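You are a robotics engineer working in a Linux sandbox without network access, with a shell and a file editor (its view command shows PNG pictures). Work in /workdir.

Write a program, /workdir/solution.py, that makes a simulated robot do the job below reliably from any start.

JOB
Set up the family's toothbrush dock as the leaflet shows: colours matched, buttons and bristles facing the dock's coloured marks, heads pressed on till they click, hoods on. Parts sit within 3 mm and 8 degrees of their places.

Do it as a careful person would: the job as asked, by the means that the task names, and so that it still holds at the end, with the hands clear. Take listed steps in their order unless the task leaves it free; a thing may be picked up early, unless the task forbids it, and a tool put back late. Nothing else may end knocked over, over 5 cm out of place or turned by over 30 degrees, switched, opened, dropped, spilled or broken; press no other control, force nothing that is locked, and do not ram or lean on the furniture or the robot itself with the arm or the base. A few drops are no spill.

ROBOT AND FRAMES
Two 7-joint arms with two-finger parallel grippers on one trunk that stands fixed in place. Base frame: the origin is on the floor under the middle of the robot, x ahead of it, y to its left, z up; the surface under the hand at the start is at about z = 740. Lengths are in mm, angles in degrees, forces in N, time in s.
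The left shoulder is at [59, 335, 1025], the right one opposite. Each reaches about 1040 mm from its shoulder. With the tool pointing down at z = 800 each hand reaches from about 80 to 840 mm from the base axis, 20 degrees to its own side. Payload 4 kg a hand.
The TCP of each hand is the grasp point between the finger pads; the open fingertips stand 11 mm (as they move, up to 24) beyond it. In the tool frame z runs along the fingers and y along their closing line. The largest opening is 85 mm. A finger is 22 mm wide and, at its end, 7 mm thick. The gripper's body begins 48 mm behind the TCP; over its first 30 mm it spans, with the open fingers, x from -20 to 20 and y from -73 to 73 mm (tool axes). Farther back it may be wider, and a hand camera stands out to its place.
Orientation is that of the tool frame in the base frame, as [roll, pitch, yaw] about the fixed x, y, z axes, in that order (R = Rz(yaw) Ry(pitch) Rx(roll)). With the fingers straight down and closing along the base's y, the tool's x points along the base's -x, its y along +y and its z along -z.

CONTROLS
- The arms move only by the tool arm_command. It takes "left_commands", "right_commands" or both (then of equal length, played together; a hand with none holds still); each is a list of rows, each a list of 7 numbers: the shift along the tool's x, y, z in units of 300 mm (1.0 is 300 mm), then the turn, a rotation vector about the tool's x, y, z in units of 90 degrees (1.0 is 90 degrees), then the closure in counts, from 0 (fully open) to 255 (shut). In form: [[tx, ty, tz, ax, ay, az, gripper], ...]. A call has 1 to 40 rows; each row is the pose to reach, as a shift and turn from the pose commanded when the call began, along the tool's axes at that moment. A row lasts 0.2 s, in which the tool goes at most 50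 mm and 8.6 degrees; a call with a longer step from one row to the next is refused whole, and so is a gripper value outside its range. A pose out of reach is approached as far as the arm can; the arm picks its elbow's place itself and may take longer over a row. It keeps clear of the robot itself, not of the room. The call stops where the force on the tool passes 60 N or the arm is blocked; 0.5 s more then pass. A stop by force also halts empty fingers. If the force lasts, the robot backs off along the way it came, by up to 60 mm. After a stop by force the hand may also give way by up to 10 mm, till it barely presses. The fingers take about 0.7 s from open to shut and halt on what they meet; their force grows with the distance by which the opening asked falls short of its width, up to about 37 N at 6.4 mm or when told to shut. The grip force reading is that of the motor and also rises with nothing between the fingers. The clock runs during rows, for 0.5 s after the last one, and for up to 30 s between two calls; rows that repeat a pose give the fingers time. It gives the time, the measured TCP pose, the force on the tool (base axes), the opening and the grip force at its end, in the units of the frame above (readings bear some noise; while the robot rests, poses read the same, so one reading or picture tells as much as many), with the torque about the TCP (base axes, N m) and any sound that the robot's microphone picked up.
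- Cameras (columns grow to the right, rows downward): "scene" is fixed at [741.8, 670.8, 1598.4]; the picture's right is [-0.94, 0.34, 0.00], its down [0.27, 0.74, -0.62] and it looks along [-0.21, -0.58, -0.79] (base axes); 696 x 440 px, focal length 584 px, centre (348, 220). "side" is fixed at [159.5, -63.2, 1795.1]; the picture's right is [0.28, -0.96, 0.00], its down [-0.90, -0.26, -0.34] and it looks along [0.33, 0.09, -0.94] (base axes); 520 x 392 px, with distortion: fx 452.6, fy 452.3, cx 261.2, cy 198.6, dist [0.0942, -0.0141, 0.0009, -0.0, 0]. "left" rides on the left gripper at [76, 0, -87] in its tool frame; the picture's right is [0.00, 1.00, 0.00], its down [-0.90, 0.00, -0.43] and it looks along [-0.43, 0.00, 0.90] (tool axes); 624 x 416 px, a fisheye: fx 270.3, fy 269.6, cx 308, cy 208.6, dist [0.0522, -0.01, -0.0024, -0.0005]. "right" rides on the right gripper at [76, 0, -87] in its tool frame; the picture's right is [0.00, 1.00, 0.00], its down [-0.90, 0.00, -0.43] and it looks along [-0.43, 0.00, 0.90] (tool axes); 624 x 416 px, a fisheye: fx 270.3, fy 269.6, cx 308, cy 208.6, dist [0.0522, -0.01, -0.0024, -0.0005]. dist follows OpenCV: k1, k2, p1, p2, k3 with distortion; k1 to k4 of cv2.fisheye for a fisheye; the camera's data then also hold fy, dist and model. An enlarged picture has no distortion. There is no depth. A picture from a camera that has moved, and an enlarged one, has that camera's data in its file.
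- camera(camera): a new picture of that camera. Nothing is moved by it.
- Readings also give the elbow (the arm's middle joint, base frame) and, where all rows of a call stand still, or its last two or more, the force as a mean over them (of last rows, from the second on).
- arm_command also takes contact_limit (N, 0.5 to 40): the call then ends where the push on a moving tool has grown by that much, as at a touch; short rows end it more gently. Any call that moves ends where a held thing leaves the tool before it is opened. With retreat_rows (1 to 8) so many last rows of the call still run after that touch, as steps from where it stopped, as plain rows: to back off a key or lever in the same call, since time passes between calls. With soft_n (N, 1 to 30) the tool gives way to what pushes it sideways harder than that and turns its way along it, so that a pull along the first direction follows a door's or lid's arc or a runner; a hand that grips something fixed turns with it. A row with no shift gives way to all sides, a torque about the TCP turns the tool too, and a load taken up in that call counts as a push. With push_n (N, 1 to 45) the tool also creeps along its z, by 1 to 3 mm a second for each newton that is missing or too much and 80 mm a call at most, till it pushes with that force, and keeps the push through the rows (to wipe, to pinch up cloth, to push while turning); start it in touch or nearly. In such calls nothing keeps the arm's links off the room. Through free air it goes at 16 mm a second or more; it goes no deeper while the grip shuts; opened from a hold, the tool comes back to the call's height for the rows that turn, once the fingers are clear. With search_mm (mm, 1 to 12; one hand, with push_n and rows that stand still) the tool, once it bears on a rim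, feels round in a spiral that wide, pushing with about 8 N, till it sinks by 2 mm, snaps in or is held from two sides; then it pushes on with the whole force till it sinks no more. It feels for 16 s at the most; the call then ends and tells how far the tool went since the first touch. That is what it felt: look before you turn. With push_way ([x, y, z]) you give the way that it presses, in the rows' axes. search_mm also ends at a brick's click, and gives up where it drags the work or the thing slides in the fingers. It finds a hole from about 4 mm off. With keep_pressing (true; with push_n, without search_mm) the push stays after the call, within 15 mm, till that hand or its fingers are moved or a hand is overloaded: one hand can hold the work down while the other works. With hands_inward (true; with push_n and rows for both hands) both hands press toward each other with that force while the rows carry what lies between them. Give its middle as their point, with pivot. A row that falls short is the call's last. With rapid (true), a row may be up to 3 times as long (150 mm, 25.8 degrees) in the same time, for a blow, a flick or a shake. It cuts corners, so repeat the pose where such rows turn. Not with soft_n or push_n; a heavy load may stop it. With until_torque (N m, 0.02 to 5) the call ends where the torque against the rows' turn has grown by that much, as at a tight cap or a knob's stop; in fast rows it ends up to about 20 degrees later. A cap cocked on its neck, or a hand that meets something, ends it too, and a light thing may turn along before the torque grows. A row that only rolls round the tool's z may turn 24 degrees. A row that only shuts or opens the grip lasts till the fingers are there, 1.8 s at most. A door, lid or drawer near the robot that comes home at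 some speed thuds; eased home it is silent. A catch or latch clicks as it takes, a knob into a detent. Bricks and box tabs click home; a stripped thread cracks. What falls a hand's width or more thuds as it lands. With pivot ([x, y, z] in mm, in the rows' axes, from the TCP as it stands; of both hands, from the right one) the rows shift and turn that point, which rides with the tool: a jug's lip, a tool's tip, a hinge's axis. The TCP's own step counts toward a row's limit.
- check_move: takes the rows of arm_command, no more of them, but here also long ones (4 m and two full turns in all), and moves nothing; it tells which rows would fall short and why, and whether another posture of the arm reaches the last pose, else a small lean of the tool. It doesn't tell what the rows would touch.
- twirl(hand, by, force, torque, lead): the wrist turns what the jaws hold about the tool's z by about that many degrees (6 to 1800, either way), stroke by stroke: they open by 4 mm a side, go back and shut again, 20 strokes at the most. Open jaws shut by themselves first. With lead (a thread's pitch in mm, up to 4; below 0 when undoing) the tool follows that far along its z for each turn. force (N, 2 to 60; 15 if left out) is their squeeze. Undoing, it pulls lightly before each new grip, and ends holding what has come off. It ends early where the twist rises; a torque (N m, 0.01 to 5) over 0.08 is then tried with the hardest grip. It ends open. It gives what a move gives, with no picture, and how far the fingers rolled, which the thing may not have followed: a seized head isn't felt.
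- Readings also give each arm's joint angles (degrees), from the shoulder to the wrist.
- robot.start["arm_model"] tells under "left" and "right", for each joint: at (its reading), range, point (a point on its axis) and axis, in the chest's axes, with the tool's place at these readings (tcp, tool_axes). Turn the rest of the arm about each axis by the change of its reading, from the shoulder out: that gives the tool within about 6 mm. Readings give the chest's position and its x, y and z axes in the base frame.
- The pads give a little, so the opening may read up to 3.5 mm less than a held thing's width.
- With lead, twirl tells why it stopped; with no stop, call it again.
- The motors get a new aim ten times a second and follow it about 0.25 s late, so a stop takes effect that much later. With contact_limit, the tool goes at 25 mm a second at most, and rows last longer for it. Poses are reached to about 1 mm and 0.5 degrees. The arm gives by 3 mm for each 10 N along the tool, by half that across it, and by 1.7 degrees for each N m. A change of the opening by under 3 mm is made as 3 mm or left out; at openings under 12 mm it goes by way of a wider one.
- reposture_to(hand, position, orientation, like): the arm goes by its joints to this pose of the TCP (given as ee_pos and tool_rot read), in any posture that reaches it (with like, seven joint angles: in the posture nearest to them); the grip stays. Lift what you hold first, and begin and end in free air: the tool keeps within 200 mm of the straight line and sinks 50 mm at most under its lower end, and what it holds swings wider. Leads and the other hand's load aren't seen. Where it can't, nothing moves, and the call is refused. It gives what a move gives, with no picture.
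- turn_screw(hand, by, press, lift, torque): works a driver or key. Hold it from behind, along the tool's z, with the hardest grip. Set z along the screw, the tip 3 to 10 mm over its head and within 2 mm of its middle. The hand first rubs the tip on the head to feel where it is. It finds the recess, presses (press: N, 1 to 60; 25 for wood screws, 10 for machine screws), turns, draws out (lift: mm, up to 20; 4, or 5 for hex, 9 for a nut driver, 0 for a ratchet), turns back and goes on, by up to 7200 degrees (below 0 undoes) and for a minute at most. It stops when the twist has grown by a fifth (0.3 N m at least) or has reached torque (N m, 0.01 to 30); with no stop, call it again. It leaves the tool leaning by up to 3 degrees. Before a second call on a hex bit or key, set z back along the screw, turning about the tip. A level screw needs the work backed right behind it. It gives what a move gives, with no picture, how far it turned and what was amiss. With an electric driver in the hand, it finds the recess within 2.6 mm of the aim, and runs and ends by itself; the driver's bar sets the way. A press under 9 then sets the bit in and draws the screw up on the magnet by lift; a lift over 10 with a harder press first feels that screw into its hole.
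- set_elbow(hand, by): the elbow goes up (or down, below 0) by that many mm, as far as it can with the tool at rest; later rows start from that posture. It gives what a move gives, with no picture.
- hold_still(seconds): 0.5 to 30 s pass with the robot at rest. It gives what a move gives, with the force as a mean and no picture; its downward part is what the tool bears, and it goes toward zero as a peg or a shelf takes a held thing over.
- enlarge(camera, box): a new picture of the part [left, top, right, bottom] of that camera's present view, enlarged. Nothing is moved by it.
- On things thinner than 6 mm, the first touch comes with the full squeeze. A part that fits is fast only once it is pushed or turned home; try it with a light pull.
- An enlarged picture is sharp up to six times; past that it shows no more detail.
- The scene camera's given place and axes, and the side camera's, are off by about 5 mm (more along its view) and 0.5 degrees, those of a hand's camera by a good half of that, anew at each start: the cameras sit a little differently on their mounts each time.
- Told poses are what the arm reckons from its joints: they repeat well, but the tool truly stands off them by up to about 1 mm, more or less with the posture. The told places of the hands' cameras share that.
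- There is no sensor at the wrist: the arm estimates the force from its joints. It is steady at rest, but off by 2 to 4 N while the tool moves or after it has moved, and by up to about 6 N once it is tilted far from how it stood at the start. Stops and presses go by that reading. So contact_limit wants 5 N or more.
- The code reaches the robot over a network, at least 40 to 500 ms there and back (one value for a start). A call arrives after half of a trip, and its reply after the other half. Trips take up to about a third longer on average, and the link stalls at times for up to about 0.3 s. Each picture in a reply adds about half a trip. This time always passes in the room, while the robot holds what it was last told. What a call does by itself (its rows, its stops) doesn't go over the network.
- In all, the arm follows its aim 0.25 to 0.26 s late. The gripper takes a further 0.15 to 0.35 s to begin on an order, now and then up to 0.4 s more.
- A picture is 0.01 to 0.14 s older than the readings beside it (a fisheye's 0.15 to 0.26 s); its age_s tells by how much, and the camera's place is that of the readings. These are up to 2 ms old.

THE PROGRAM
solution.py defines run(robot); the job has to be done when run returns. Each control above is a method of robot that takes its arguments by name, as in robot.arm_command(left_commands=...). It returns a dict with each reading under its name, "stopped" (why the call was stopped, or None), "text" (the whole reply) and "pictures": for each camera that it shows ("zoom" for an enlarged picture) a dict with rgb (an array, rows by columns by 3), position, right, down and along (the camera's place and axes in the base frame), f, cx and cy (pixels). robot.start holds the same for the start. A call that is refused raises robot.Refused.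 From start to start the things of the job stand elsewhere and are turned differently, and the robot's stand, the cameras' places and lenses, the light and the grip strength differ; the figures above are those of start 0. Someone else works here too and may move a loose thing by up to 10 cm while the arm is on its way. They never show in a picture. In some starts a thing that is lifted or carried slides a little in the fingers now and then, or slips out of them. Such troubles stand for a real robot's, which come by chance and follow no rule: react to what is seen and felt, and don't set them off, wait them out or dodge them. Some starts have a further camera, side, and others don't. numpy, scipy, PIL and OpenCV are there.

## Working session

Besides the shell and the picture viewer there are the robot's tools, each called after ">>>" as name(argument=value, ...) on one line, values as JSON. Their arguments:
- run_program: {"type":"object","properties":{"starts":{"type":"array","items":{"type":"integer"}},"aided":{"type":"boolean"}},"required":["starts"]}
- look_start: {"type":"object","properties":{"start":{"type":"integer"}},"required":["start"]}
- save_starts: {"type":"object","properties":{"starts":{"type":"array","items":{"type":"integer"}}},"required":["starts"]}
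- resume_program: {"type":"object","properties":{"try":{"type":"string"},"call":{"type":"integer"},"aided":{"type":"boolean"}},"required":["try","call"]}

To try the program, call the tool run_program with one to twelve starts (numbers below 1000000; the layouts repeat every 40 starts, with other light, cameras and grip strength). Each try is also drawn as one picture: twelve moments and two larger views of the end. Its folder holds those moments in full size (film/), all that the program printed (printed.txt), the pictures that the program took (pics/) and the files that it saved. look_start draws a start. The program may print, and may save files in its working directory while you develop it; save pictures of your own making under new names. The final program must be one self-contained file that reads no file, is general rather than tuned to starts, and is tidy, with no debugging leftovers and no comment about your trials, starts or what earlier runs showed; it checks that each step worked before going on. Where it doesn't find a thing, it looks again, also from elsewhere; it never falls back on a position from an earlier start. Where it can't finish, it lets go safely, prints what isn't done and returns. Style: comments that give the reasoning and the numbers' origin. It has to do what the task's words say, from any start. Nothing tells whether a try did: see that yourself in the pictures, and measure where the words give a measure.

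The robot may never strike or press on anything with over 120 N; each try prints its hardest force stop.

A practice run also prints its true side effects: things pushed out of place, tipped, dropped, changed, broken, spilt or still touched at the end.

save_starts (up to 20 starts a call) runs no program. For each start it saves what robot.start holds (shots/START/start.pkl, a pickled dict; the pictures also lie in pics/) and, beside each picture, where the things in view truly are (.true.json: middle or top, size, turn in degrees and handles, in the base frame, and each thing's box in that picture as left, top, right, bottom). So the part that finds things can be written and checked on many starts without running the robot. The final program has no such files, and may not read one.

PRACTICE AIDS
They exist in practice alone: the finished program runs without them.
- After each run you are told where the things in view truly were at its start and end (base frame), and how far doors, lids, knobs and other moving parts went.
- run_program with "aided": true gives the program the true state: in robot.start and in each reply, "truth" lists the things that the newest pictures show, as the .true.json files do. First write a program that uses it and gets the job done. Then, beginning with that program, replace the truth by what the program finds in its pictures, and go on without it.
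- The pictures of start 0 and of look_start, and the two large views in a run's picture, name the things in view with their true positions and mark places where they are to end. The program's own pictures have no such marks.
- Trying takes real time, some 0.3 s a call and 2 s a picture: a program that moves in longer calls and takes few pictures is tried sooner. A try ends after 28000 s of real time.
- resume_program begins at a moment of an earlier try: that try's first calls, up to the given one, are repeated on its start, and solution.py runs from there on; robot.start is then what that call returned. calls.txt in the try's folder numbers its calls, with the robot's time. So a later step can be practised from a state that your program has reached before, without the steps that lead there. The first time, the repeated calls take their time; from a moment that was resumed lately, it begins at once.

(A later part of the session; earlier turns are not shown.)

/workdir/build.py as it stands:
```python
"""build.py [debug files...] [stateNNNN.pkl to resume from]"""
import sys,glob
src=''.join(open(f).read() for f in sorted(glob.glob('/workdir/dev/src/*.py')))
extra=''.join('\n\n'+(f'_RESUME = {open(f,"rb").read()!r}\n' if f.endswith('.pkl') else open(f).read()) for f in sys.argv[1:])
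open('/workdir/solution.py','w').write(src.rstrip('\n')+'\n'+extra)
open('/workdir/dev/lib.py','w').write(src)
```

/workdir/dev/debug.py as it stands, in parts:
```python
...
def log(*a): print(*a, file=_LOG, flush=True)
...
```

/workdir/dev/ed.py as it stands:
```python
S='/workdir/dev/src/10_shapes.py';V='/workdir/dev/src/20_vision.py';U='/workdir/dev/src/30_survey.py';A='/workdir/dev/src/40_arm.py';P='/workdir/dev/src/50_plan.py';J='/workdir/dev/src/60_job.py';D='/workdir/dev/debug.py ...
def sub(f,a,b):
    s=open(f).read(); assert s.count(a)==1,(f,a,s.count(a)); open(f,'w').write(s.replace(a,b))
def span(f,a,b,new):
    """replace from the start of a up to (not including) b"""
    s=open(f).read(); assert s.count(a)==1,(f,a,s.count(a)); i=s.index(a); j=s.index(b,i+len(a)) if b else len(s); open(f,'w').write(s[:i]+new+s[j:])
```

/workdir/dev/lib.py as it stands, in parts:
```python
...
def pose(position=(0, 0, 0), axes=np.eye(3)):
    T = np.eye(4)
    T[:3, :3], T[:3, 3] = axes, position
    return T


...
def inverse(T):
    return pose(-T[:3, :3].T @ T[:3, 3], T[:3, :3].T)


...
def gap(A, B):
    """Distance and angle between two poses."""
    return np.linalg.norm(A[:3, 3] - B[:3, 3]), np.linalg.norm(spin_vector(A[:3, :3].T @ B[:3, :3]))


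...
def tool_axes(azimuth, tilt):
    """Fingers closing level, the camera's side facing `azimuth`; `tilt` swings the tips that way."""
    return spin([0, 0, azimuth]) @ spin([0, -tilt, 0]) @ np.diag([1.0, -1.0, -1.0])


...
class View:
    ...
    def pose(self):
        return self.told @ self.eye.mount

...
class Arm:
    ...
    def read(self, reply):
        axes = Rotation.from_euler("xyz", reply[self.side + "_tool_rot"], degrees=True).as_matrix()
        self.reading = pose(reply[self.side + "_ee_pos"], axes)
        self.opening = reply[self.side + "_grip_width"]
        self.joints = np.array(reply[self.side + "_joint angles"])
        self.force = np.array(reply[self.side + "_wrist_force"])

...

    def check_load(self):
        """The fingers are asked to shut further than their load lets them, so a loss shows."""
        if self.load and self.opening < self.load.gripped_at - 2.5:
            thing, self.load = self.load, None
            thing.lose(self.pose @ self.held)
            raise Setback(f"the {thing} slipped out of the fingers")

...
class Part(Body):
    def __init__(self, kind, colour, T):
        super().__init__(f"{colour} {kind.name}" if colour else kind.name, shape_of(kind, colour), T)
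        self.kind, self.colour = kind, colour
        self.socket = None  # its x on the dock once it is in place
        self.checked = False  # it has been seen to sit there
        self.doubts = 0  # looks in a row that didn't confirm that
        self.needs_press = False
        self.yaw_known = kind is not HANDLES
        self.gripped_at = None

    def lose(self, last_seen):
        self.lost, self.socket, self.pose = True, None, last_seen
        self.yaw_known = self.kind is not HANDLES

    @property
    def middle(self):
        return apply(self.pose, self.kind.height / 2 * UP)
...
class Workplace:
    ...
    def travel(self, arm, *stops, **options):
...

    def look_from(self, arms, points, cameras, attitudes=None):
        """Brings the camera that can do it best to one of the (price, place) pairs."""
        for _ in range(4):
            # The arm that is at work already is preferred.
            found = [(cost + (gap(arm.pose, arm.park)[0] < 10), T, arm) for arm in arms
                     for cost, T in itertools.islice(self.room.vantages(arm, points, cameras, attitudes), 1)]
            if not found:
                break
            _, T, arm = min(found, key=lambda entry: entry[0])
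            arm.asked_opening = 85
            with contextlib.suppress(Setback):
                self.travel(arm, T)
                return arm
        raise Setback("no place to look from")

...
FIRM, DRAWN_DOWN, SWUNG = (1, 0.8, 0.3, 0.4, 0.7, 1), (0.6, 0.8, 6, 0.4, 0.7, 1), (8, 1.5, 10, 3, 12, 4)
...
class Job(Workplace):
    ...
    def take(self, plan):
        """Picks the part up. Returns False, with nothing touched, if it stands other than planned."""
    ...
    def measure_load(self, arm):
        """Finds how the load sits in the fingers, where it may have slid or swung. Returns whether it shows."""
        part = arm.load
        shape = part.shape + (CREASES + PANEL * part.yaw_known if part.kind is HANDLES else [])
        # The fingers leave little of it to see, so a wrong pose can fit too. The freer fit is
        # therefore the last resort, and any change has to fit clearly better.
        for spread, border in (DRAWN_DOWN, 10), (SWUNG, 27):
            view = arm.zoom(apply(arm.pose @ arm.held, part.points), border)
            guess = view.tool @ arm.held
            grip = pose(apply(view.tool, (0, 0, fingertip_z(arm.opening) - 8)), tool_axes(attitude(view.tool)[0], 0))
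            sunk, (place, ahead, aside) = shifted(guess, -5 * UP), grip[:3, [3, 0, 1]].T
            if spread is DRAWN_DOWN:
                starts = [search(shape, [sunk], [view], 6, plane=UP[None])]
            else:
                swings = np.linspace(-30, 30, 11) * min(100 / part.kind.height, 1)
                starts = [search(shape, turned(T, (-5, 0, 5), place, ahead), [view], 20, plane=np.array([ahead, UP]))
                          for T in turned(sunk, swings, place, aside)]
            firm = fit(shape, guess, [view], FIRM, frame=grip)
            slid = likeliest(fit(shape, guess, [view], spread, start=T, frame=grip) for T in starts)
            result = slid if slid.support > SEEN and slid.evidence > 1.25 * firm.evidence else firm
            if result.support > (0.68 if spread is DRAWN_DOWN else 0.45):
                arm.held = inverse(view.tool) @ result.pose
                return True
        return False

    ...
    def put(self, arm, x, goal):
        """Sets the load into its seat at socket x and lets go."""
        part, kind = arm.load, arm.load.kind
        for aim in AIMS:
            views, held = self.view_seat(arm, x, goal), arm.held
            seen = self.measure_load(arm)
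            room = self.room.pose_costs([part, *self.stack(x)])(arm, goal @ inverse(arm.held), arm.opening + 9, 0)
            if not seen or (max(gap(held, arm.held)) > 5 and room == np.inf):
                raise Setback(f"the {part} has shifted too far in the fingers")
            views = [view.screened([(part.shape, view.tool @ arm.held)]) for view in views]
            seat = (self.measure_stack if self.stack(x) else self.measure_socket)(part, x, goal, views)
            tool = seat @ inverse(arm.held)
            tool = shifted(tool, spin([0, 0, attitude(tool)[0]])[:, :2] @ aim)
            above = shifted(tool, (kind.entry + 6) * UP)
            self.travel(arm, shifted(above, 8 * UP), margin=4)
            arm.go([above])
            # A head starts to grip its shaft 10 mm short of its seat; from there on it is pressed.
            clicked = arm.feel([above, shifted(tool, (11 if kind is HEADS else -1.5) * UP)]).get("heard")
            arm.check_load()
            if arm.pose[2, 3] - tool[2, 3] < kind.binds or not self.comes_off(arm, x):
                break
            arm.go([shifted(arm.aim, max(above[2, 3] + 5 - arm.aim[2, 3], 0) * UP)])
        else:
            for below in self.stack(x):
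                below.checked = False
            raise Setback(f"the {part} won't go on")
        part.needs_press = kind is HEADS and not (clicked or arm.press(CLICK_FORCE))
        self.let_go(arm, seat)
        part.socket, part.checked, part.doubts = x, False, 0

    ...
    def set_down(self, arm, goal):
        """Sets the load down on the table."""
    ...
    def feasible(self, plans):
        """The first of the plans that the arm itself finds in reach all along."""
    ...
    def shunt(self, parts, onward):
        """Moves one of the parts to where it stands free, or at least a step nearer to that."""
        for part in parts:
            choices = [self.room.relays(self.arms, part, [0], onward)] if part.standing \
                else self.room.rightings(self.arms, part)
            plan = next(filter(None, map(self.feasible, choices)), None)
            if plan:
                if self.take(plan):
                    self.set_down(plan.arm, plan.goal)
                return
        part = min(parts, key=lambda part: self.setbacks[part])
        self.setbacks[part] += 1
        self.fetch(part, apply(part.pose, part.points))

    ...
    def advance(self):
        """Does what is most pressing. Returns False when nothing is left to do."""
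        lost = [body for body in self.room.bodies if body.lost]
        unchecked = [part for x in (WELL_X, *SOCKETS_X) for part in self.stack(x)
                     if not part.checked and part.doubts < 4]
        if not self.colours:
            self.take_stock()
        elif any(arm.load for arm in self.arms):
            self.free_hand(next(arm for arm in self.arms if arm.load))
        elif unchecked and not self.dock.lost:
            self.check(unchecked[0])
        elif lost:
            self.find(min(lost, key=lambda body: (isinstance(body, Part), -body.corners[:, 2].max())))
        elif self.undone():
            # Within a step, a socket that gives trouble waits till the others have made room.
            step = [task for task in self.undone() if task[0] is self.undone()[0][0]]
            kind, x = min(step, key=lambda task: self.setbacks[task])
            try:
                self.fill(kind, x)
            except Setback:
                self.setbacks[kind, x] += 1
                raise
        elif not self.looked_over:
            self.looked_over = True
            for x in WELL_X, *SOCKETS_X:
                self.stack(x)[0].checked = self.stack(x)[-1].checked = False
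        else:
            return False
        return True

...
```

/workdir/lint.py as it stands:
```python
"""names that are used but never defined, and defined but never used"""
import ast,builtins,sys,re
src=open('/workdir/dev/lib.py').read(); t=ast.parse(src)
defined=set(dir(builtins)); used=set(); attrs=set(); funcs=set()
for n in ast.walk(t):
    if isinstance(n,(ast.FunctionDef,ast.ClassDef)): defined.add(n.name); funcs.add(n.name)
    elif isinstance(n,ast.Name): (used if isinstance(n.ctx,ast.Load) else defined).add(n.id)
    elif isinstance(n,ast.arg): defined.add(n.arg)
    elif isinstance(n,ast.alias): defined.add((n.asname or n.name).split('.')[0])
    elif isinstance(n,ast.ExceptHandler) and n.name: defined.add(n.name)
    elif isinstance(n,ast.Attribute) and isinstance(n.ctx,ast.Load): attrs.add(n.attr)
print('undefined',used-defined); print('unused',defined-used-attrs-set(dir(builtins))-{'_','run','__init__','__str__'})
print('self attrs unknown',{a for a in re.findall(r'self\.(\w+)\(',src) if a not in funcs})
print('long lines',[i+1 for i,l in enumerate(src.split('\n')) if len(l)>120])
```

```bash
cd /workdir && python3 - <<'E'
import sys; sys.path.insert(0,'dev')
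from ed import *
sub(A,'''    def check_load(self):
''','''    def reposture(self):
        """Brings the elbow up and bends the wrist the usual way, with the tool ending where it is."""
        angles = Rotation.from_matrix(self.reading[:3, :3]).as_euler("xyz", degrees=True)
        self.read(self.robot.reposture_to(hand=self.side, position=self.reading[:3, 3].tolist(),
                                          orientation=angles.tolist(), like=[0, 5, 0, 90, 0, 60, 0]))
        self.commanded = self.reading

    def check_load(self):
''')
sub(J,'''    def look_from(self, arms,''','''    def mend_wrist(self, arm):
        """A wrist that passes through straight may come out bent the other way, and then its last
        joint ends just where the hand is needed most. The way back swings wide, so it is taken high up."""
        for azimuth, tilt in itertools.product((0, 60, -60), (30, 55)):
            if arm.joints[5] < 0 and not arm.load:
                with contextlib.suppress(Setback, self.robot.Refused):
                    self.travel(arm, pose((530, 330 * arm.sign, 1160), tool_axes(azimuth, tilt)))
                    arm.reposture()

    def look_from(self, arms,''')
sub(J,'''        """Does what is most pressing. Returns False when nothing is left to do."""
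''','''        """Does what is most pressing. Returns False when nothing is left to do."""
        for arm in self.arms:
            self.mend_wrist(arm)
''')
sub(J,'''        # therefore the last resort, and any change has to fit clearly better.
        for spread, border in (DRAWN_DOWN, 10), (SWUNG, 27):''','''        # therefore the last resort, and any change has to fit clearly better: among many tries,
        # one gains up to 10 in evidence by chance.
        for spread, border, margin in (DRAWN_DOWN, 10, 0), (SWUNG, 27, 12):''')
sub(J,"slid.evidence > 1.25 * firm.evidence else firm","slid.evidence > 1.25 * firm.evidence + margin else firm")
sub(J,'''            if not seen or (max(gap(held, arm.held)) > 5 and room == np.inf):
''','''            if not seen or (max(gap(held, arm.held)) > 5 and room == np.inf):
                arm.shunned.append(goal @ inverse(held))
''')
sub(J,'''            plan = next(filter(None, map(self.feasible, choices)), None)
            if plan:
                if self.take(plan):
                    self.set_down(plan.arm, plan.goal)
                return
''','''            plan = next(filter(None, (self.feasible(filter(part.untried, plans)) for plans in choices)), None)
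            if plan:
                if self.take(plan):
                    part.laid_at.append(plan.goal)
                    self.set_down(plan.arm, plan.goal)
                return
''')
sub(P,'''        self.gripped_at = None

''','''        self.gripped_at = None
        self.laid_at = []  # where it has been set down on its way

    def untried(self, plan):
        """Whether the plan sets it down in a new way. An old one has shown that it leads no further."""
        return all(distance > 30 or angle > 25 for distance, angle in (gap(plan.goal, T) for T in self.laid_at))

''')
E
python3 - <<'E'
import re,glob
# real big slides in earlier runs: evidence levels
for run,calls in (('023_start11',(242,)),('024_start11',(227,251)),('024_start13',(73,)),('024_start6',(234,))):
    L=open(f'/workdir/runs/{run}/log.txt').read().split('\n')
    for i,l in enumerate(L):
        if 'SLID' in l and any(f'call {c}' in l for c in calls):
            print(run,l[:110]); n=0
            for k in L[i:i+25]:
                if 'measure_load' in k and n<3: print(k[:140]); n+=1
E
```

```text
023_start11 !! SLID teal handle by [  6.   13.3 -15.6] tool [-18.6  -3.    9.9] t5 call 242
    fit63 measure_load (498.1 -95.5 770.1 y-179.9 l0.1)>(497.8 -96.8 770.2 y-179.9 l0.7) s=0.12 e=-44
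    fit64 measure_load (498.1 -95.5 770.1 y-179.9 l0.1)>(491.5 -111.1 756.3 y179.8 l13.2) s=0.30 e=-23
    fit65 measure_load (499.9 -95.6 769.5 y-165.3 l0.3)>(499.7 -98.0 769.5 y-165.3 l0.9) s=0.15 e=-40
024_start11 !! SLID teal handle by [  2.    6.7 -12.6] tool [-0.4 -5.6 13.3] t7 call 227
    fit72 measure_load (754.8 -128.6 801.8 y94.9 l0.2)>(757.1 -128.2 801.8 y94.9 l1.3) s=0.12 e=-50
    fit73 measure_load (754.8 -128.6 801.8 y94.9 l0.2)>(737.3 -134.7 789.5 y94.5 l10.3) s=0.67 e=33
    fit75 measure_load (754.1 -128.6 801.3 y95.3 l0.1)>(753.6 -129.1 801.2 y95.3 l0.5) s=0.68 e=33
024_start11 !! SLID teal handle by [-1.6 -0.8 -1.7] tool [-2.3  0.2  0.5] t11 call 251
    fit81 measure_load (755.8 -128.1 801.3 y95.1 l0.3)>(755.2 -128.7 801.1 y95.1 l0.3) s=0.62 e=27
    fit82 measure_load (755.8 -128.1 801.3 y95.1 l0.3)>(736.9 -137.3 800.2 y95.4 l9.1) s=0.58 e=24
    fit84 measure_load (754.5 -128.7 801.8 y95.1 l0.3)>(754.2 -129.8 801.7 y95.0 l0.7) s=0.63 e=27
024_start13 !! SLID beaker by [-19.4  -1.8   7.6] tool [ -2.4  -0.4 -20.7] t28 call 73
    fit20 measure_load (615.7 258.2 769.7 y165.0 l0.4)>(615.9 258.1 769.7 y165.0 l0.4) s=0.09 e=-91
    fit21 measure_load (615.7 258.2 769.7 y165.0 l0.4)>(618.6 226.7 772.9 y167.9 l22.9) s=0.47 e=17
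    fit22 measure_load (615.9 258.1 770.0 y165.0 l0.4)>(616.0 258.0 770.0 y165.1 l0.4) s=0.14 e=-78
024_start6 !! SLID pink handle by [-2.2  0.4 -1. ] tool [-2.3 -0.4 -0.5] t5 call 234
    fit75 measure_load (806.5 147.4 802.3 y-12.3 l0.3)>(807.1 147.1 802.1 y-12.2 l0.2) s=0.81 e=49
    fit76 measure_load (806.5 147.4 802.3 y-12.3 l0.3)>(806.8 147.0 801.7 y-11.7 l0.3) s=0.82 e=50
    fit77 measure_load (824.5 277.1 770.1 y16.1 l1.6)>(824.8 276.7 769.9 y16.2 l1.8) s=0.79 e=47
```

```bash
cd /workdir
python3 build.py dev/debug.py && python3 lint.py
```

```text
undefined set()
unused set()
self attrs unknown set()
long lines []
```

>>> run_program(starts=[19,47,49,51,53,46], aided=true)

```text
start 19: the program ran to its end; ended at 1349 s after 669 calls; force stops 0; side effects: none; picture: runs/027_start19/film.png
truly, at the start (base frame, mm): toothbrush dock middle [805.0, 35.0, 757.0], turned -176.0 degrees; rinsing beaker middle [667.0, -112.0, 780.0], turned -32.0 degrees; teal toothbrush handle middle [676.0, 416.0, 825.0], turned -56.0 degrees; teal collar ring middle [636.0, -278.0, 744.0], turned -4.0 degrees; bristle hood middle [587.0, -319.0, 754.0], turned -14.0 degrees; pink toothbrush handle middle [475.0, 313.0, 825.0], turned -155.0 degrees; pink collar ring middle [581.0, 30.0, 744.0], turned -19.0 degrees; bristle hood middle [512.0, -127.0, 754.0], turned -142.0 degrees; yellow toothbrush handle middle [591.0, 170.0, 825.0], turned -27.0 degrees; yellow collar ring middle [700.0, 290.0, 744.0], turned -79.0 degrees; bristle hood middle [591.0, -248.0, 754.0], turned 162.0 degrees; red toothbrush handle middle [716.0, 161.0, 825.0], turned -67.0 degrees; red collar ring middle [474.0, 246.0, 744.0], turned -30.0 degrees; bristle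 hood middle [814.0, -232.0, 754.0], turned 144.0 degrees; toothbrush head middle [753.0, -216.0, 793.0], turned -104.0 degrees; toothbrush head middle [742.0, -265.0, 793.0], turned -104.0 degrees
truly, at the end (base frame, mm): toothbrush dock middle [805.0, 35.0, 757.0], turned -176.0 degrees; rinsing beaker middle [687.0, 27.0, 802.0], turned -73.0 degrees; teal toothbrush handle middle [940.0, 44.0, 833.0], turned -177.0 degrees; teal collar ring middle [940.0, 44.0, 893.0], turned 15.0 degrees; bristle hood middle [940.0, 49.0, 961.0], turned 4.0 degrees; pink toothbrush handle middle [880.0, 41.0, 833.0], turned -176.0 degrees; pink collar ring middle [880.0, 41.0, 893.0], turned 45.0 degrees; bristle hood middle [759.0, 36.0, 961.0], turned 2.0 degrees; yellow toothbrush handle middle [820.0, 36.0, 833.0], turned -176.0 degrees; yellow collar ring middle [821.0, 36.0, 893.0], turned -151.0 degrees; bristle hood middle [879.0, 45.0, 961.0], turned -175.0 degrees; red toothbrush handle middle [760.0, 32.0, 833.0], turned -176.0 degrees; red collar ring middle [760.0, 32.0, 893.0], turned -116.0 degrees; bristle hood middle [820.0, 41.0, 961.0], turned -175.0 degrees; toothbrush head middle [760.0, 34.0, 935.0], turned -176.0 degrees; toothbrush head middle [820.0, 39.0, 935.0], turned -175.0 degrees
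Setback: the hood isn't where it was.
The dock is set up.

start 47: the program ran to its end; ended at 1273 s after 633 calls; force stops 0; side effects: none; picture: runs/027_start47/film.png
truly, at the start (base frame, mm): toothbrush dock middle [794.0, -66.0, 757.0], turned -106.0 degrees; rinsing beaker middle [655.0, -57.0, 780.0], turned -161.0 degrees; teal toothbrush handle middle [817.0, 194.0, 825.0], turned -40.0 degrees; teal collar ring middle [598.0, 52.0, 744.0], turned 134.0 degrees; bristle hood middle [780.0, -270.0, 754.0], turned -146.0 degrees; pink toothbrush handle middle [606.0, 315.0, 825.0], turned -127.0 degrees; pink collar ring middle [692.0, 269.0, 744.0], turned 133.0 degrees; bristle hood middle [680.0, 114.0, 754.0], turned -156.0 degrees; yellow toothbrush handle middle [674.0, 164.0, 825.0], turned -70.0 degrees; yellow collar ring middle [729.0, 340.0, 744.0], turned 65.0 degrees; bristle hood middle [589.0, -376.0, 754.0], turned -70.0 degrees; red toothbrush handle middle [516.0, 136.0, 825.0], turned -87.0 degrees; red collar ring middle [574.0, -198.0, 744.0], turned 26.0 degrees; bristle hood middle [567.0, 156.0, 754.0], turned 152.0 degrees; toothbrush head middle [657.0, -310.0, 793.0], turned -94.0 degrees; toothbrush head middle [653.0, -360.0, 793.0], turned -94.0 degrees
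truly, at the end (base frame, mm): toothbrush dock middle [794.0, -66.0, 757.0], turned -106.0 degrees; rinsing beaker middle [761.0, -179.0, 802.0], turned -162.0 degrees; teal toothbrush handle middle [831.0, 64.0, 833.0], turned -106.0 degrees; teal collar ring middle [831.0, 65.0, 893.0], turned -168.0 degrees; bristle hood middle [794.0, -50.0, 961.0], turned -106.0 degrees; pink toothbrush handle middle [815.0, 6.0, 833.0], turned -106.0 degrees; pink collar ring middle [814.0, 7.0, 893.0], turned 42.0 degrees; bristle hood middle [810.0, 7.0, 961.0], turned -107.0 degrees; yellow toothbrush handle middle [798.0, -51.0, 833.0], turned -106.0 degrees; yellow collar ring middle [799.0, -52.0, 893.0], turned -10.0 degrees; bristle hood middle [826.0, 65.0, 961.0], turned 76.0 degrees; red toothbrush handle middle [782.0, -109.0, 833.0], turned -105.0 degrees; red collar ring middle [782.0, -108.0, 893.0], turned 85.0 degrees; bristle hood middle [777.0, -107.0, 961.0], turned 76.0 degrees; toothbrush head middle [779.0, -108.0, 935.0], turned -105.0 degrees; toothbrush head middle [796.0, -51.0, 935.0], turned -107.0 degrees
The dock is set up.

start 49: the program ran to its end; ended at 1541 s after 833 calls; force stops 1, the hardest at 68 N; side effects: none; picture: runs/027_start49/film.png
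truly, at the start (base frame, mm): toothbrush dock middle [676.0, -58.0, 757.0], turned 90.0 degrees; rinsing beaker middle [629.0, -416.0, 780.0], turned 26.0 degrees; teal toothbrush handle middle [716.0, 202.0, 825.0], turned -47.0 degrees; teal collar ring middle [608.0, 101.0, 744.0], turned -18.0 degrees; bristle hood middle [390.0, -334.0, 754.0], turned -68.0 degrees; pink toothbrush handle middle [424.0, 281.0, 825.0], turned -105.0 degrees; pink collar ring middle [460.0, -248.0, 744.0], turned 42.0 degrees; bristle hood middle [549.0, -119.0, 754.0], turned -99.0 degrees; yellow toothbrush handle middle [556.0, 176.0, 825.0], turned -48.0 degrees; yellow collar ring middle [632.0, 391.0, 744.0], turned 166.0 degrees; bristle hood middle [430.0, -455.0, 754.0], turned -61.0 degrees; red toothbrush handle middle [483.0, 117.0, 825.0], turned -73.0 degrees; red collar ring middle [522.0, -65.0, 744.0], turned -173.0 degrees; bristle hood middle [523.0, -25.0, 754.0], turned -129.0 degrees; toothbrush head middle [542.0, -251.0, 793.0], turned -99.0 degrees; toothbrush head middle [535.0, -300.0, 793.0], turned -99.0 degrees
truly, at the end (base frame, mm): toothbrush dock middle [676.0, -58.0, 757.0], turned 90.0 degrees; rinsing beaker middle [675.0, 60.0, 802.0], turned 12.0 degrees; teal toothbrush handle middle [677.0, -193.0, 834.0], turned 91.0 degrees; teal collar ring middle [677.0, -193.0, 893.0], turned -50.0 degrees; bristle hood middle [390.0, -334.0, 754.0], turned -68.0 degrees; pink toothbrush handle middle [677.0, -132.0, 834.0], turned 90.0 degrees; pink collar ring middle [677.0, -132.0, 893.0], turned -51.0 degrees; bristle hood middle [549.0, -119.0, 754.0], turned -98.0 degrees; yellow toothbrush handle middle [494.0, -143.0, 753.0], turned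 93.0 degrees; yellow collar ring middle [434.0, -143.0, 752.0], turned -107.0 degrees; bristle hood middle [430.0, -455.0, 754.0], turned -61.0 degrees; red toothbrush handle middle [676.0, -13.0, 834.0], turned 90.0 degrees; red collar ring middle [676.0, -12.0, 893.0], turned 97.0 degrees; bristle hood middle [523.0, -25.0, 754.0], turned -129.0 degrees; toothbrush head middle [542.0, -251.0, 793.0], turned -99.0 degrees; toothbrush head middle [534.0, -300.0, 793.0], turned -99.0 degrees
Setback: the yellow collar ring slipped out of the fingers.
Setback: the brush for the head isn't where it was.
Setback: the head slipped out of the fingers.
Setback: the yellow handle isn't in its place any more.
Setback: the yellow collar ring is nowhere to be seen.
Setback: the yellow collar ring is nowhere to be seen.
Setback: the yellow collar ring is nowhere to be seen.
Setback: the yellow collar ring is nowhere to be seen.
Setback: the yellow collar ring is nowhere to be seen.
Setback: the yellow collar ring is nowhere to be seen.
Not done: yellow's handle, yellow's collar ring, yellow's head, pink's head, teal's head, red's hood, yellow's hood, pink's hood, teal's hood.

start 51: the program ran to its end; ended at 1312 s after 716 calls; force stops 0; side effects: none; picture: runs/027_start51/film.png
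truly, at the start (base frame, mm): toothbrush dock middle [742.0, 7.0, 757.0], turned 95.0 degrees; rinsing beaker middle [488.0, -225.0, 780.0], turned 125.0 degrees; teal toothbrush handle middle [671.0, 489.0, 825.0], turned -95.0 degrees; teal collar ring middle [538.0, 59.0, 744.0], turned 30.0 degrees; bristle hood middle [611.0, 214.0, 754.0], turned -35.0 degrees; pink toothbrush handle middle [473.0, 442.0, 825.0], turned -149.0 degrees; pink collar ring middle [620.0, 316.0, 744.0], turned -47.0 degrees; bristle hood middle [519.0, -3.0, 754.0], turned 31.0 degrees; yellow toothbrush handle middle [786.0, 365.0, 825.0], turned -79.0 degrees; yellow collar ring middle [533.0, 297.0, 744.0], turned -69.0 degrees; bristle hood middle [591.0, -13.0, 754.0], turned 140.0 degrees; red toothbrush handle middle [561.0, 378.0, 825.0], turned -65.0 degrees; red collar ring middle [496.0, 204.0, 744.0], turned -134.0 degrees; bristle hood middle [643.0, -18.0, 754.0], turned -40.0 degrees; toothbrush head middle [594.0, -157.0, 793.0], turned -80.0 degrees; toothbrush head middle [603.0, -206.0, 793.0], turned -80.0 degrees
truly, at the end (base frame, mm): toothbrush dock middle [742.0, 7.0, 757.0], turned 95.0 degrees; rinsing beaker middle [732.0, 125.0, 802.0], turned -154.0 degrees; teal toothbrush handle middle [754.0, -128.0, 833.0], turned 95.0 degrees; teal collar ring middle [755.0, -127.0, 893.0], turned -40.0 degrees; bristle hood middle [759.0, -127.0, 961.0], turned -84.0 degrees; pink toothbrush handle middle [749.0, -68.0, 833.0], turned 95.0 degrees; pink collar ring middle [749.0, -68.0, 893.0], turned -13.0 degrees; bristle hood middle [748.0, -7.0, 961.0], turned -84.0 degrees; yellow toothbrush handle middle [744.0, -8.0, 833.0], turned 94.0 degrees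; yellow collar ring middle [744.0, -9.0, 893.0], turned -137.0 degrees; bristle hood middle [743.0, 51.0, 961.0], turned 96.0 degrees; red toothbrush handle middle [739.0, 52.0, 833.0], turned 95.0 degrees; red collar ring middle [738.0, 51.0, 893.0], turned -68.0 degrees; bristle hood middle [754.0, -68.0, 961.0], turned -85.0 degrees; toothbrush head middle [757.0, -127.0, 935.0], turned 95.0 degrees; toothbrush head middle [741.0, 52.0, 935.0], turned 95.0 degrees
Setback: the yellow collar ring slipped out of the fingers.
The dock is set up.

start 53: the program ran to its end; ended at 1285 s after 748 calls; force stops 0; side effects: none; picture: runs/027_start53/film.png
truly, at the start (base frame, mm): toothbrush dock middle [781.0, 73.0, 757.0], turned 7.0 degrees; rinsing beaker middle [723.0, -360.0, 780.0], turned -116.0 degrees; teal toothbrush handle middle [740.0, 372.0, 825.0], turned -72.0 degrees; teal collar ring middle [410.0, 346.0, 744.0], turned 15.0 degrees; bristle hood middle [724.0, -124.0, 754.0], turned -103.0 degrees; pink toothbrush handle middle [473.0, 328.0, 825.0], turned -124.0 degrees; pink collar ring middle [639.0, -65.0, 744.0], turned 8.0 degrees; bristle hood middle [498.0, -35.0, 754.0], turned 156.0 degrees; yellow toothbrush handle middle [725.0, 246.0, 825.0], turned -52.0 degrees; yellow collar ring middle [519.0, 190.0, 744.0], turned -34.0 degrees; bristle hood middle [641.0, -106.0, 754.0], turned -70.0 degrees; red toothbrush handle middle [610.0, 339.0, 825.0], turned -87.0 degrees; red collar ring middle [563.0, 210.0, 744.0], turned 36.0 degrees; bristle hood middle [527.0, 5.0, 754.0], turned -173.0 degrees; toothbrush head middle [463.0, -194.0, 793.0], turned -102.0 degrees; toothbrush head middle [453.0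, -242.0, 793.0], turned -102.0 degrees
truly, at the end (base frame, mm): toothbrush dock middle [781.0, 73.0, 757.0], turned 7.0 degrees; rinsing beaker middle [897.0, 87.0, 802.0], turned 82.0 degrees; teal toothbrush handle middle [647.0, 58.0, 833.0], turned 7.0 degrees; teal collar ring middle [647.0, 58.0, 893.0], turned -114.0 degrees; bristle hood middle [826.0, 74.0, 961.0], turned -174.0 degrees; pink toothbrush handle middle [706.0, 65.0, 833.0], turned 6.0 degrees; pink collar ring middle [706.0, 65.0, 893.0], turned 44.0 degrees; bristle hood middle [707.0, 60.0, 961.0], turned -173.0 degrees; yellow toothbrush handle middle [766.0, 72.0, 833.0], turned 7.0 degrees; bristle hood middle [767.0, 68.0, 961.0], turned -173.0 degrees; red toothbrush handle middle [826.0, 78.0, 833.0], turned 6.0 degrees; red collar ring middle [826.0, 78.0, 893.0], turned 87.0 degrees; bristle hood middle [647.0, 53.0, 962.0], turned -172.0 degrees; toothbrush head middle [826.0, 76.0, 935.0], turned 6.0 degrees; toothbrush head middle [766.0, 69.0, 935.0], turned 7.0 degrees; toothbrush head middle [647.0, 55.0, 936.0], turned 6.0 degrees
Setback: the beaker has shifted too far in the fingers.
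Setback: the beaker isn't where it was.
The dock is set up.

start 46: the program ran to its end; ended at 1479 s after 717 calls; force stops 0; side effects: none; picture: runs/027_start46/film.png
truly, at the start (base frame, mm): toothbrush dock middle [881.0, 132.0, 757.0], turned -12.0 degrees; rinsing beaker middle [638.0, -3.0, 780.0], turned 167.0 degrees; teal toothbrush handle middle [760.0, 392.0, 825.0], turned -90.0 degrees; teal collar ring middle [654.0, 297.0, 744.0], turned 104.0 degrees; bristle hood middle [524.0, 155.0, 754.0], turned -127.0 degrees; pink toothbrush handle middle [640.0, 525.0, 825.0], turned -156.0 degrees; pink collar ring middle [467.0, 286.0, 744.0], turned 162.0 degrees; bristle hood middle [528.0, -15.0, 754.0], turned -113.0 degrees; yellow toothbrush handle middle [647.0, 352.0, 825.0], turned -6.0 degrees; yellow collar ring middle [612.0, 449.0, 744.0], turned 93.0 degrees; bristle hood middle [512.0, 207.0, 754.0], turned 37.0 degrees; red toothbrush handle middle [480.0, 371.0, 825.0], turned -138.0 degrees; red collar ring middle [696.0, 282.0, 744.0], turned -143.0 degrees; bristle hood middle [637.0, -255.0, 754.0], turned -28.0 degrees; toothbrush head middle [539.0, -107.0, 793.0], turned -93.0 degrees; toothbrush head middle [536.0, -157.0, 793.0], turned -93.0 degrees
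truly, at the end (base frame, mm): toothbrush dock middle [881.0, 132.0, 757.0], turned -12.0 degrees; rinsing beaker middle [995.0, 107.0, 802.0], turned 169.0 degrees; teal toothbrush handle middle [749.0, 160.0, 833.0], turned -12.0 degrees; teal collar ring middle [749.0, 160.0, 893.0], turned 30.0 degrees; bristle hood middle [865.0, 131.0, 961.0], turned 167.0 degrees; pink toothbrush handle middle [807.0, 147.0, 833.0], turned -13.0 degrees; pink collar ring middle [807.0, 147.0, 893.0], turned 74.0 degrees; bristle hood middle [924.0, 118.0, 961.0], turned -13.0 degrees; yellow toothbrush handle middle [866.0, 135.0, 833.0], turned -12.0 degrees; yellow collar ring middle [866.0, 135.0, 893.0], turned 141.0 degrees; bristle hood middle [806.0, 143.0, 961.0], turned -11.0 degrees; red toothbrush handle middle [925.0, 123.0, 833.0], turned -11.0 degrees; red collar ring middle [925.0, 122.0, 893.0], turned -110.0 degrees; bristle hood middle [748.0, 156.0, 961.0], turned -11.0 degrees; toothbrush head middle [748.0, 158.0, 935.0], turned -12.0 degrees; toothbrush head middle [807.0, 145.0, 935.0], turned -12.0 degrees
Setback: the dock isn't where it was.
The dock is set up.
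```

```bash
cd /workdir; ./sm 027_start49 027_start46 027_start53 | head -60; grep -n "SETBACK\|STOP.*60\|SLID" runs/027_start49/log.txt | head -20 | cut -c1-220
```

```text
== 027_start49
!! SLID pink handle by [ 0.3 0.7 -3.7] tool [-1.1 -0.8 3.6] t0 #169
 SETDOWN (431 24 740 y15 l0) #201
!! the yellow collar ring slipped out of the fingers #272
 suspects [(0.91, [651, 296, 740])]
 FOUND yellow collar ring (651.2 295.5 740.7 y1.5 l0)
!! the brush for the head isn't where it was #444
 SETDOWN (445.9 -174 740 y90.8 l0.2) #444
!! the head slipped out of the fingers #446
 FOUND dock (674.6 -58.7 740 y90.3 l0)
 off None (-0.3 0 0.6 y0.3 l0)
 FOUND dock (674.7 -58.5 740 y90.3 l0)
!! the yellow handle isn't in its place any more #484
 suspects [(0.64, [513, -145, 740]), (0.48, [536, -329, 756]), (0.31, [428, -145, 740])]
 FOUND yellow handle (577.7 -144.3 755 y179.7 l90.5)
 suspects [(0.82, [378, -145, 740]), (0.71, [558, -252, 756]), (0.64, [505, -338, 756]), (0.61, [559, -337, 740])]
 FOUND head (428.3 -144.2 753 y179.5 l91.4)
 suspects []
 suspects [(0.38, [517, -429, 740])]
!! the yellow collar ring is nowhere to be seen #569
 suspects []
 suspects [(0.16, [516, -428, 740]), (0.15, [530, -430, 740])]
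!! the yellow collar ring is nowhere to be seen #624
 suspects []
 suspects [(0.17, [531, -430, 740]), (0.12, [514, -428, 740])]
!! the yellow collar ring is nowhere to be seen #679
 suspects []
 suspects [(0.15, [530, -430, 740]), (0.13, [514, -428, 740])]
!! the yellow collar ring is nowhere to be seen #735
 suspects []
 suspects [(0.14, [530, -430, 740])]
!! the yellow collar ring is nowhere to be seen #783
 suspects []
 suspects [(0.15, [530, -430, 740])]
!! the yellow collar ring is nowhere to be seen #832
END calls 833
END calls 833 real 1304
== 027_start46
!! no place to look from #41
!! no place to look from #46
!! SLID beaker by [-2.4 -0.7 0.4] tool [-0.7 0.6 -2.4] t3 #98
!! the dock isn't where it was #111
 SETDOWN (653 -57 740 y-104.6 l0) #111
 FOUND dock (881.2 132.6 740 y-12.1 l0)
!! no way round the walls #163
 SETDOWN (629 12 740 y-90 l0) #172
!! no way round the walls #239
 SETDOWN (581 72 740 y-90 l0) #251
!! SLID pink handle by [ -8.8 -5.1 -13.1] tool [-14.5 4.7 6.8] t9 #271
END calls 717
END calls 717 real 1391
== 027_start53
!! SLID beaker by [-19.5 -1.2 6.5] tool [ -3.6 -1.2 -20.3] t29 #73
!! the beaker has shifted too far in the fingers #77
 SETDOWN (649.6 166.1 749.5 y164.1 l25) #77
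!! the beaker isn't where it was #91
 suspects [(0.99, [650, 162, 740]), (0.95, [664, 152, 740]), (0.86, [686, 120, 740]), (0.74, [763, 215, 740])]
 suspects [(0.99, [650, 162, 740]), (0.89, [663, 150, 740]), (0.81, [650, 84, 740]), (0.74, [763, 212, 740])]
 FOUND beaker (649.5 162.7 739.2 y-1.4 l0.1)
!! SLID yellow collar ring by [1.6 0.7 1.7] tool [ 1.6 -1.5 -1.1] t1 #364
168:!! SLID pink handle by [ 0.3  0.7 -3.7] tool [-1.1 -0.8  3.6] t0 call 169
298:!! SETBACK the yellow collar ring slipped out of the fingers call 272
495:!! SETBACK the brush for the head isn't where it was call 444
499:!! SETBACK the head slipped out of the fingers call 446
535:!! SETBACK the yellow handle isn't in its place any more call 484
594:!! SETBACK the yellow collar ring is nowhere to be seen call 569
625:!! SETBACK the yellow collar ring is nowhere to be seen call 624
656:!! SETBACK the yellow collar ring is nowhere to be seen call 679
688:!! SETBACK the yellow collar ring is nowhere to be seen call 735
715:!! SETBACK the yellow collar ring is nowhere to be seen call 783
743:!! SETBACK the yellow collar ring is nowhere to be seen call 832
```

View /workdir/runs/027_start49/film.png

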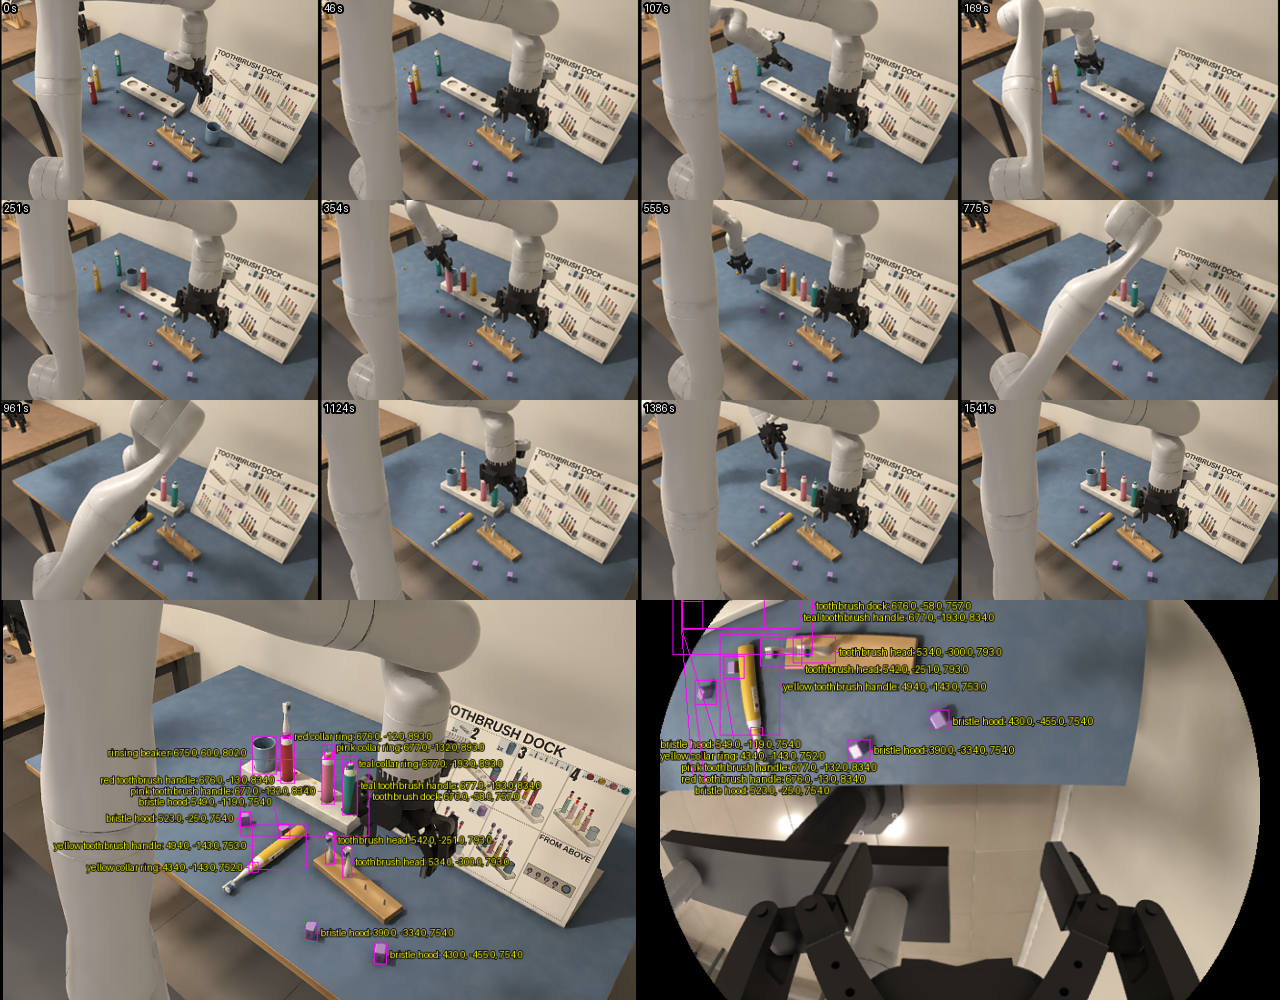

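```bash
cd /workdir && sed -n 458,502p runs/027_start49/log.txt | cut -c1-200
```

```text
    fit124 see_on_seat (674.2 -13.3 751.4 y-89.7 l0.0)>(674.3 -14.0 751.4 y-88.7 l0.3) s=0.89 e=103
    fit125 see_on_seat (673.5 -13.5 900.4 y90.3 l0.0)>(673.7 -13.2 901.0 y89.7 l0.4) s=0.86 e=101
    fit126 see_on_seat (674.1 -13.3 901.4 y90.3 l0.0)>(673.9 -13.2 900.7 y89.7 l0.5) s=0.87 e=103
   off 0.6 (1.0 1.2 1.4 y-0.5 l0.0)
FILL head -15.0 call 414 real 761
  TAKE head (528.3 -351.0 756.1 y-101.2 l0.0) right face [ 0.  -4.7 15.2] tilt 30 open 31.2 cost 2.5 goal (675.2 -74.1 899.6 y90.3 l0.0)
      #418 r take (525.1 -341.9 881.9 az-101 t30) e[-0.1  0.3 -0.1] w31.4 F[-0.8  0.8 -0.5] J[  38   44   38   90    3   63 -110]
    fit127 measure (528.3 -351.0 756.1 y-101.2 l0.0)>(528.4 -351.1 756.0 y-98.6 l0.1) s=0.89 e=52
      #420 r reach_for (525.0 -342.7 862.2 az-99 t30) e[ 0.  -0.3  0.2] w31.4 F[-0.4  0.5  0.9] J[  38   45   37   92    4   58 -108]
      #421 r reach_for (524.6 -342.1 836.9 az-98 t30) e[-0.4  0.3 -0.1] w31.4 F[-1.4  0.1  0. ] J[  38   48   37   93    3   55 -109]
    fit128 measure (528.8 -351.1 756.0 y-98.6 l0.0)>(528.6 -351.1 756.2 y-99.2 l0.2) s=0.87 e=101
      #423 r grip (524.8 -342.3 837.2 az-98 t30) e w15.4 F[-1.5  0.1  0.2] J[  38   48   37   93    3   55 -109]
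      #424 r take (524.3 -342.5 862.8 az-99 t30) e[-0.6 -0.1  0.8] w14.7 F[-0.9  0.6  0.2] J[  38   45   38   92    3   58 -108]
  PUT call 424
      #427 r carry_to_dock (659.9 -127.9 1011.7 az90 t30) e[-0.3 -0.6 -0.6] w14.7 F[ 1.8 -0.1 -3.6] J[-14  53 -53  53  12  77  68]
      #429 r view_seat (699.8 -127.0 1011.9 az90 t30) e[-0.3  0.1 -0.4] w14.7 F[ 2.3  0.9 -2.9] J[ -9  58 -52  38  14  85  70]
    fit129 measure_load (694.5 -119.1 931.3 y90.2 l0.4)>(694.0 -119.1 931.3 y90.4 l0.6) s=0.94 e=41
    fit130 measure_load (694.5 -119.1 931.3 y90.2 l0.4)>(694.0 -119.1 932.6 y90.1 l0.6) s=0.92 e=40
    fit131 measure_stack (675.3 -73.8 751.3 y-89.7 l0.0)>(674.7 -74.1 750.4 y-90.6 l0.2) s=0.76 e=151
   seat (675.2 -73.9 899.4 y90.3 l0.0)
      #432 r put (679.8 -81.6 1013.7 az90 t30) e[-0.4  0.3 -0.3] w14.7 F[ 1.6  0.7 -2.8] J[ -7  56 -52  45  13  79  66]
      #433 r put (680.0 -82.2 1006.2 az90 t30) e[-0.2 -0.3  0.2] w14.7 F[ 2.1  0.5 -2.5] J[ -8  56 -52  46  13  78  66]
      #434 r put (680.6 -81.5 994.9 az90 t30) e[0.4 0.4 3.9] w14.7 F[0.9 0.3 3.1] J[ -8  56 -51  48  13  76  66]
      #435 r put (680.9 -81.9 995.0 az90 t30) e[ 0.3 -0.4  0.1] w14.7 F[ 1.5  0.7 -2.5] J[ -8  56 -51  48  13  76  66]
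        truth yellow handle [677 -72 850] y91 t0; yellow ring [677 -72 910] y82 t0
      #436 r comes_off (680.8 -81.6 1011.7 az90 t30) e[ 0.1  0.  -0.2] w14.7 F[ 2.2  0.3 -5.4] J[ -7  56 -51  45  13  78  66]
    fit132 comes_off (676.5 -73.8 751.3 y-89.7 l0.0)>(676.4 -72.0 751.6 y-89.8 l0.8) s=0.81 e=32
    fit133 comes_off (676.9 -73.4 768.3 y-89.7 l0.0)>(678.5 -72.3 768.7 y-90.9 l0.9) s=0.81 e=31
      #438 r put (680.7 -81.4 1011.6 az90 t30) e[-0.   0.  -0.2] w14.7 F[ 2.3  0.2 -5.3] J[ -7  56 -51  45  13  78  66]
        truth yellow handle [ 659 -113  859] y91 t3; yellow ring [ 658 -116  919] y82 t3
      #439 r carry_to_dock (659.9 -126.3 1019.3 az90 t30) e[-0.2  0.8  7.1] w14.7 F[2.4 0.6 4.4] J[-15  53 -55  54  13  76  68]
      #440 r carry_to_dock (660.4 -127.0 1013.1 az90 t30) e[0.3 0.1 0.9] w14.7 F[2.  1.1 6.7] J[-15  53 -54  54  13  76  68]
        truth pink handle [ 681 -137  834] y91 t5; pink ring [ 684 -141  894] y-50 t5; yellow handle [ 676 -113  859] y90 t10; yellow ring [ 685 -115  918] y81 t10
      #442 r view_seat (697.8 -126.6 1010.9 az90 t30) e[-2.3  0.5 -1.3] w15.7 F[-1.1  1.2  3.8] J[ -9  59 -52  38  14  86  70]
    fit134 measure_load (691.0 -118.3 930.5 y90.3 l1.5)>(691.8 -117.7 930.5 y90.9 l1.5) s=0.77 e=32
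    fit135 measure_load (691.0 -118.3 930.5 y90.3 l1.5)>(691.7 -117.8 930.6 y90.9 l1.6) s=0.76 e=31
    fit136 measure_stack (668.1 -80.6 751.3 y-89.7 l0.0)>(668.5 -81.5 752.1 y-89.5 l0.3) s=0.11 e=-123
!! SETBACK the brush for the head isn't where it was call 444
  SETDOWN (445.9 -174.0 740.0 y90.8 l0.2) call 444
        truth yellow handle [ 494 -142  753] y92 t91; yellow ring [ 434 -142  752] y-157 t91
      #446 r set_down (455.5 -178.7 899.7 az90 t31) e[ 5.2  3.4 49. ] w6.7 F[ 2.2  1.  -4.6] J[-41  42 -61 112   9  37  74] STOP the force on the tool passed its limit a HEARD snap, thud
!! SETBACK the head slipped out of the fingers call 446
FIND dock (675.1 -59.1 741.6 y90.3 l0.0) call 446 real 846
        truth yellow ring [ 434 -143  752] y-107 t91
      #448 r look_from (517.0 -72.9 986.3 az15 t15) e[ 1.1 -0.6 -0. ] w84.8 F[ 0.6  0.5 -2. ] J[ 17  24 -22  91  18  53 -31]
```

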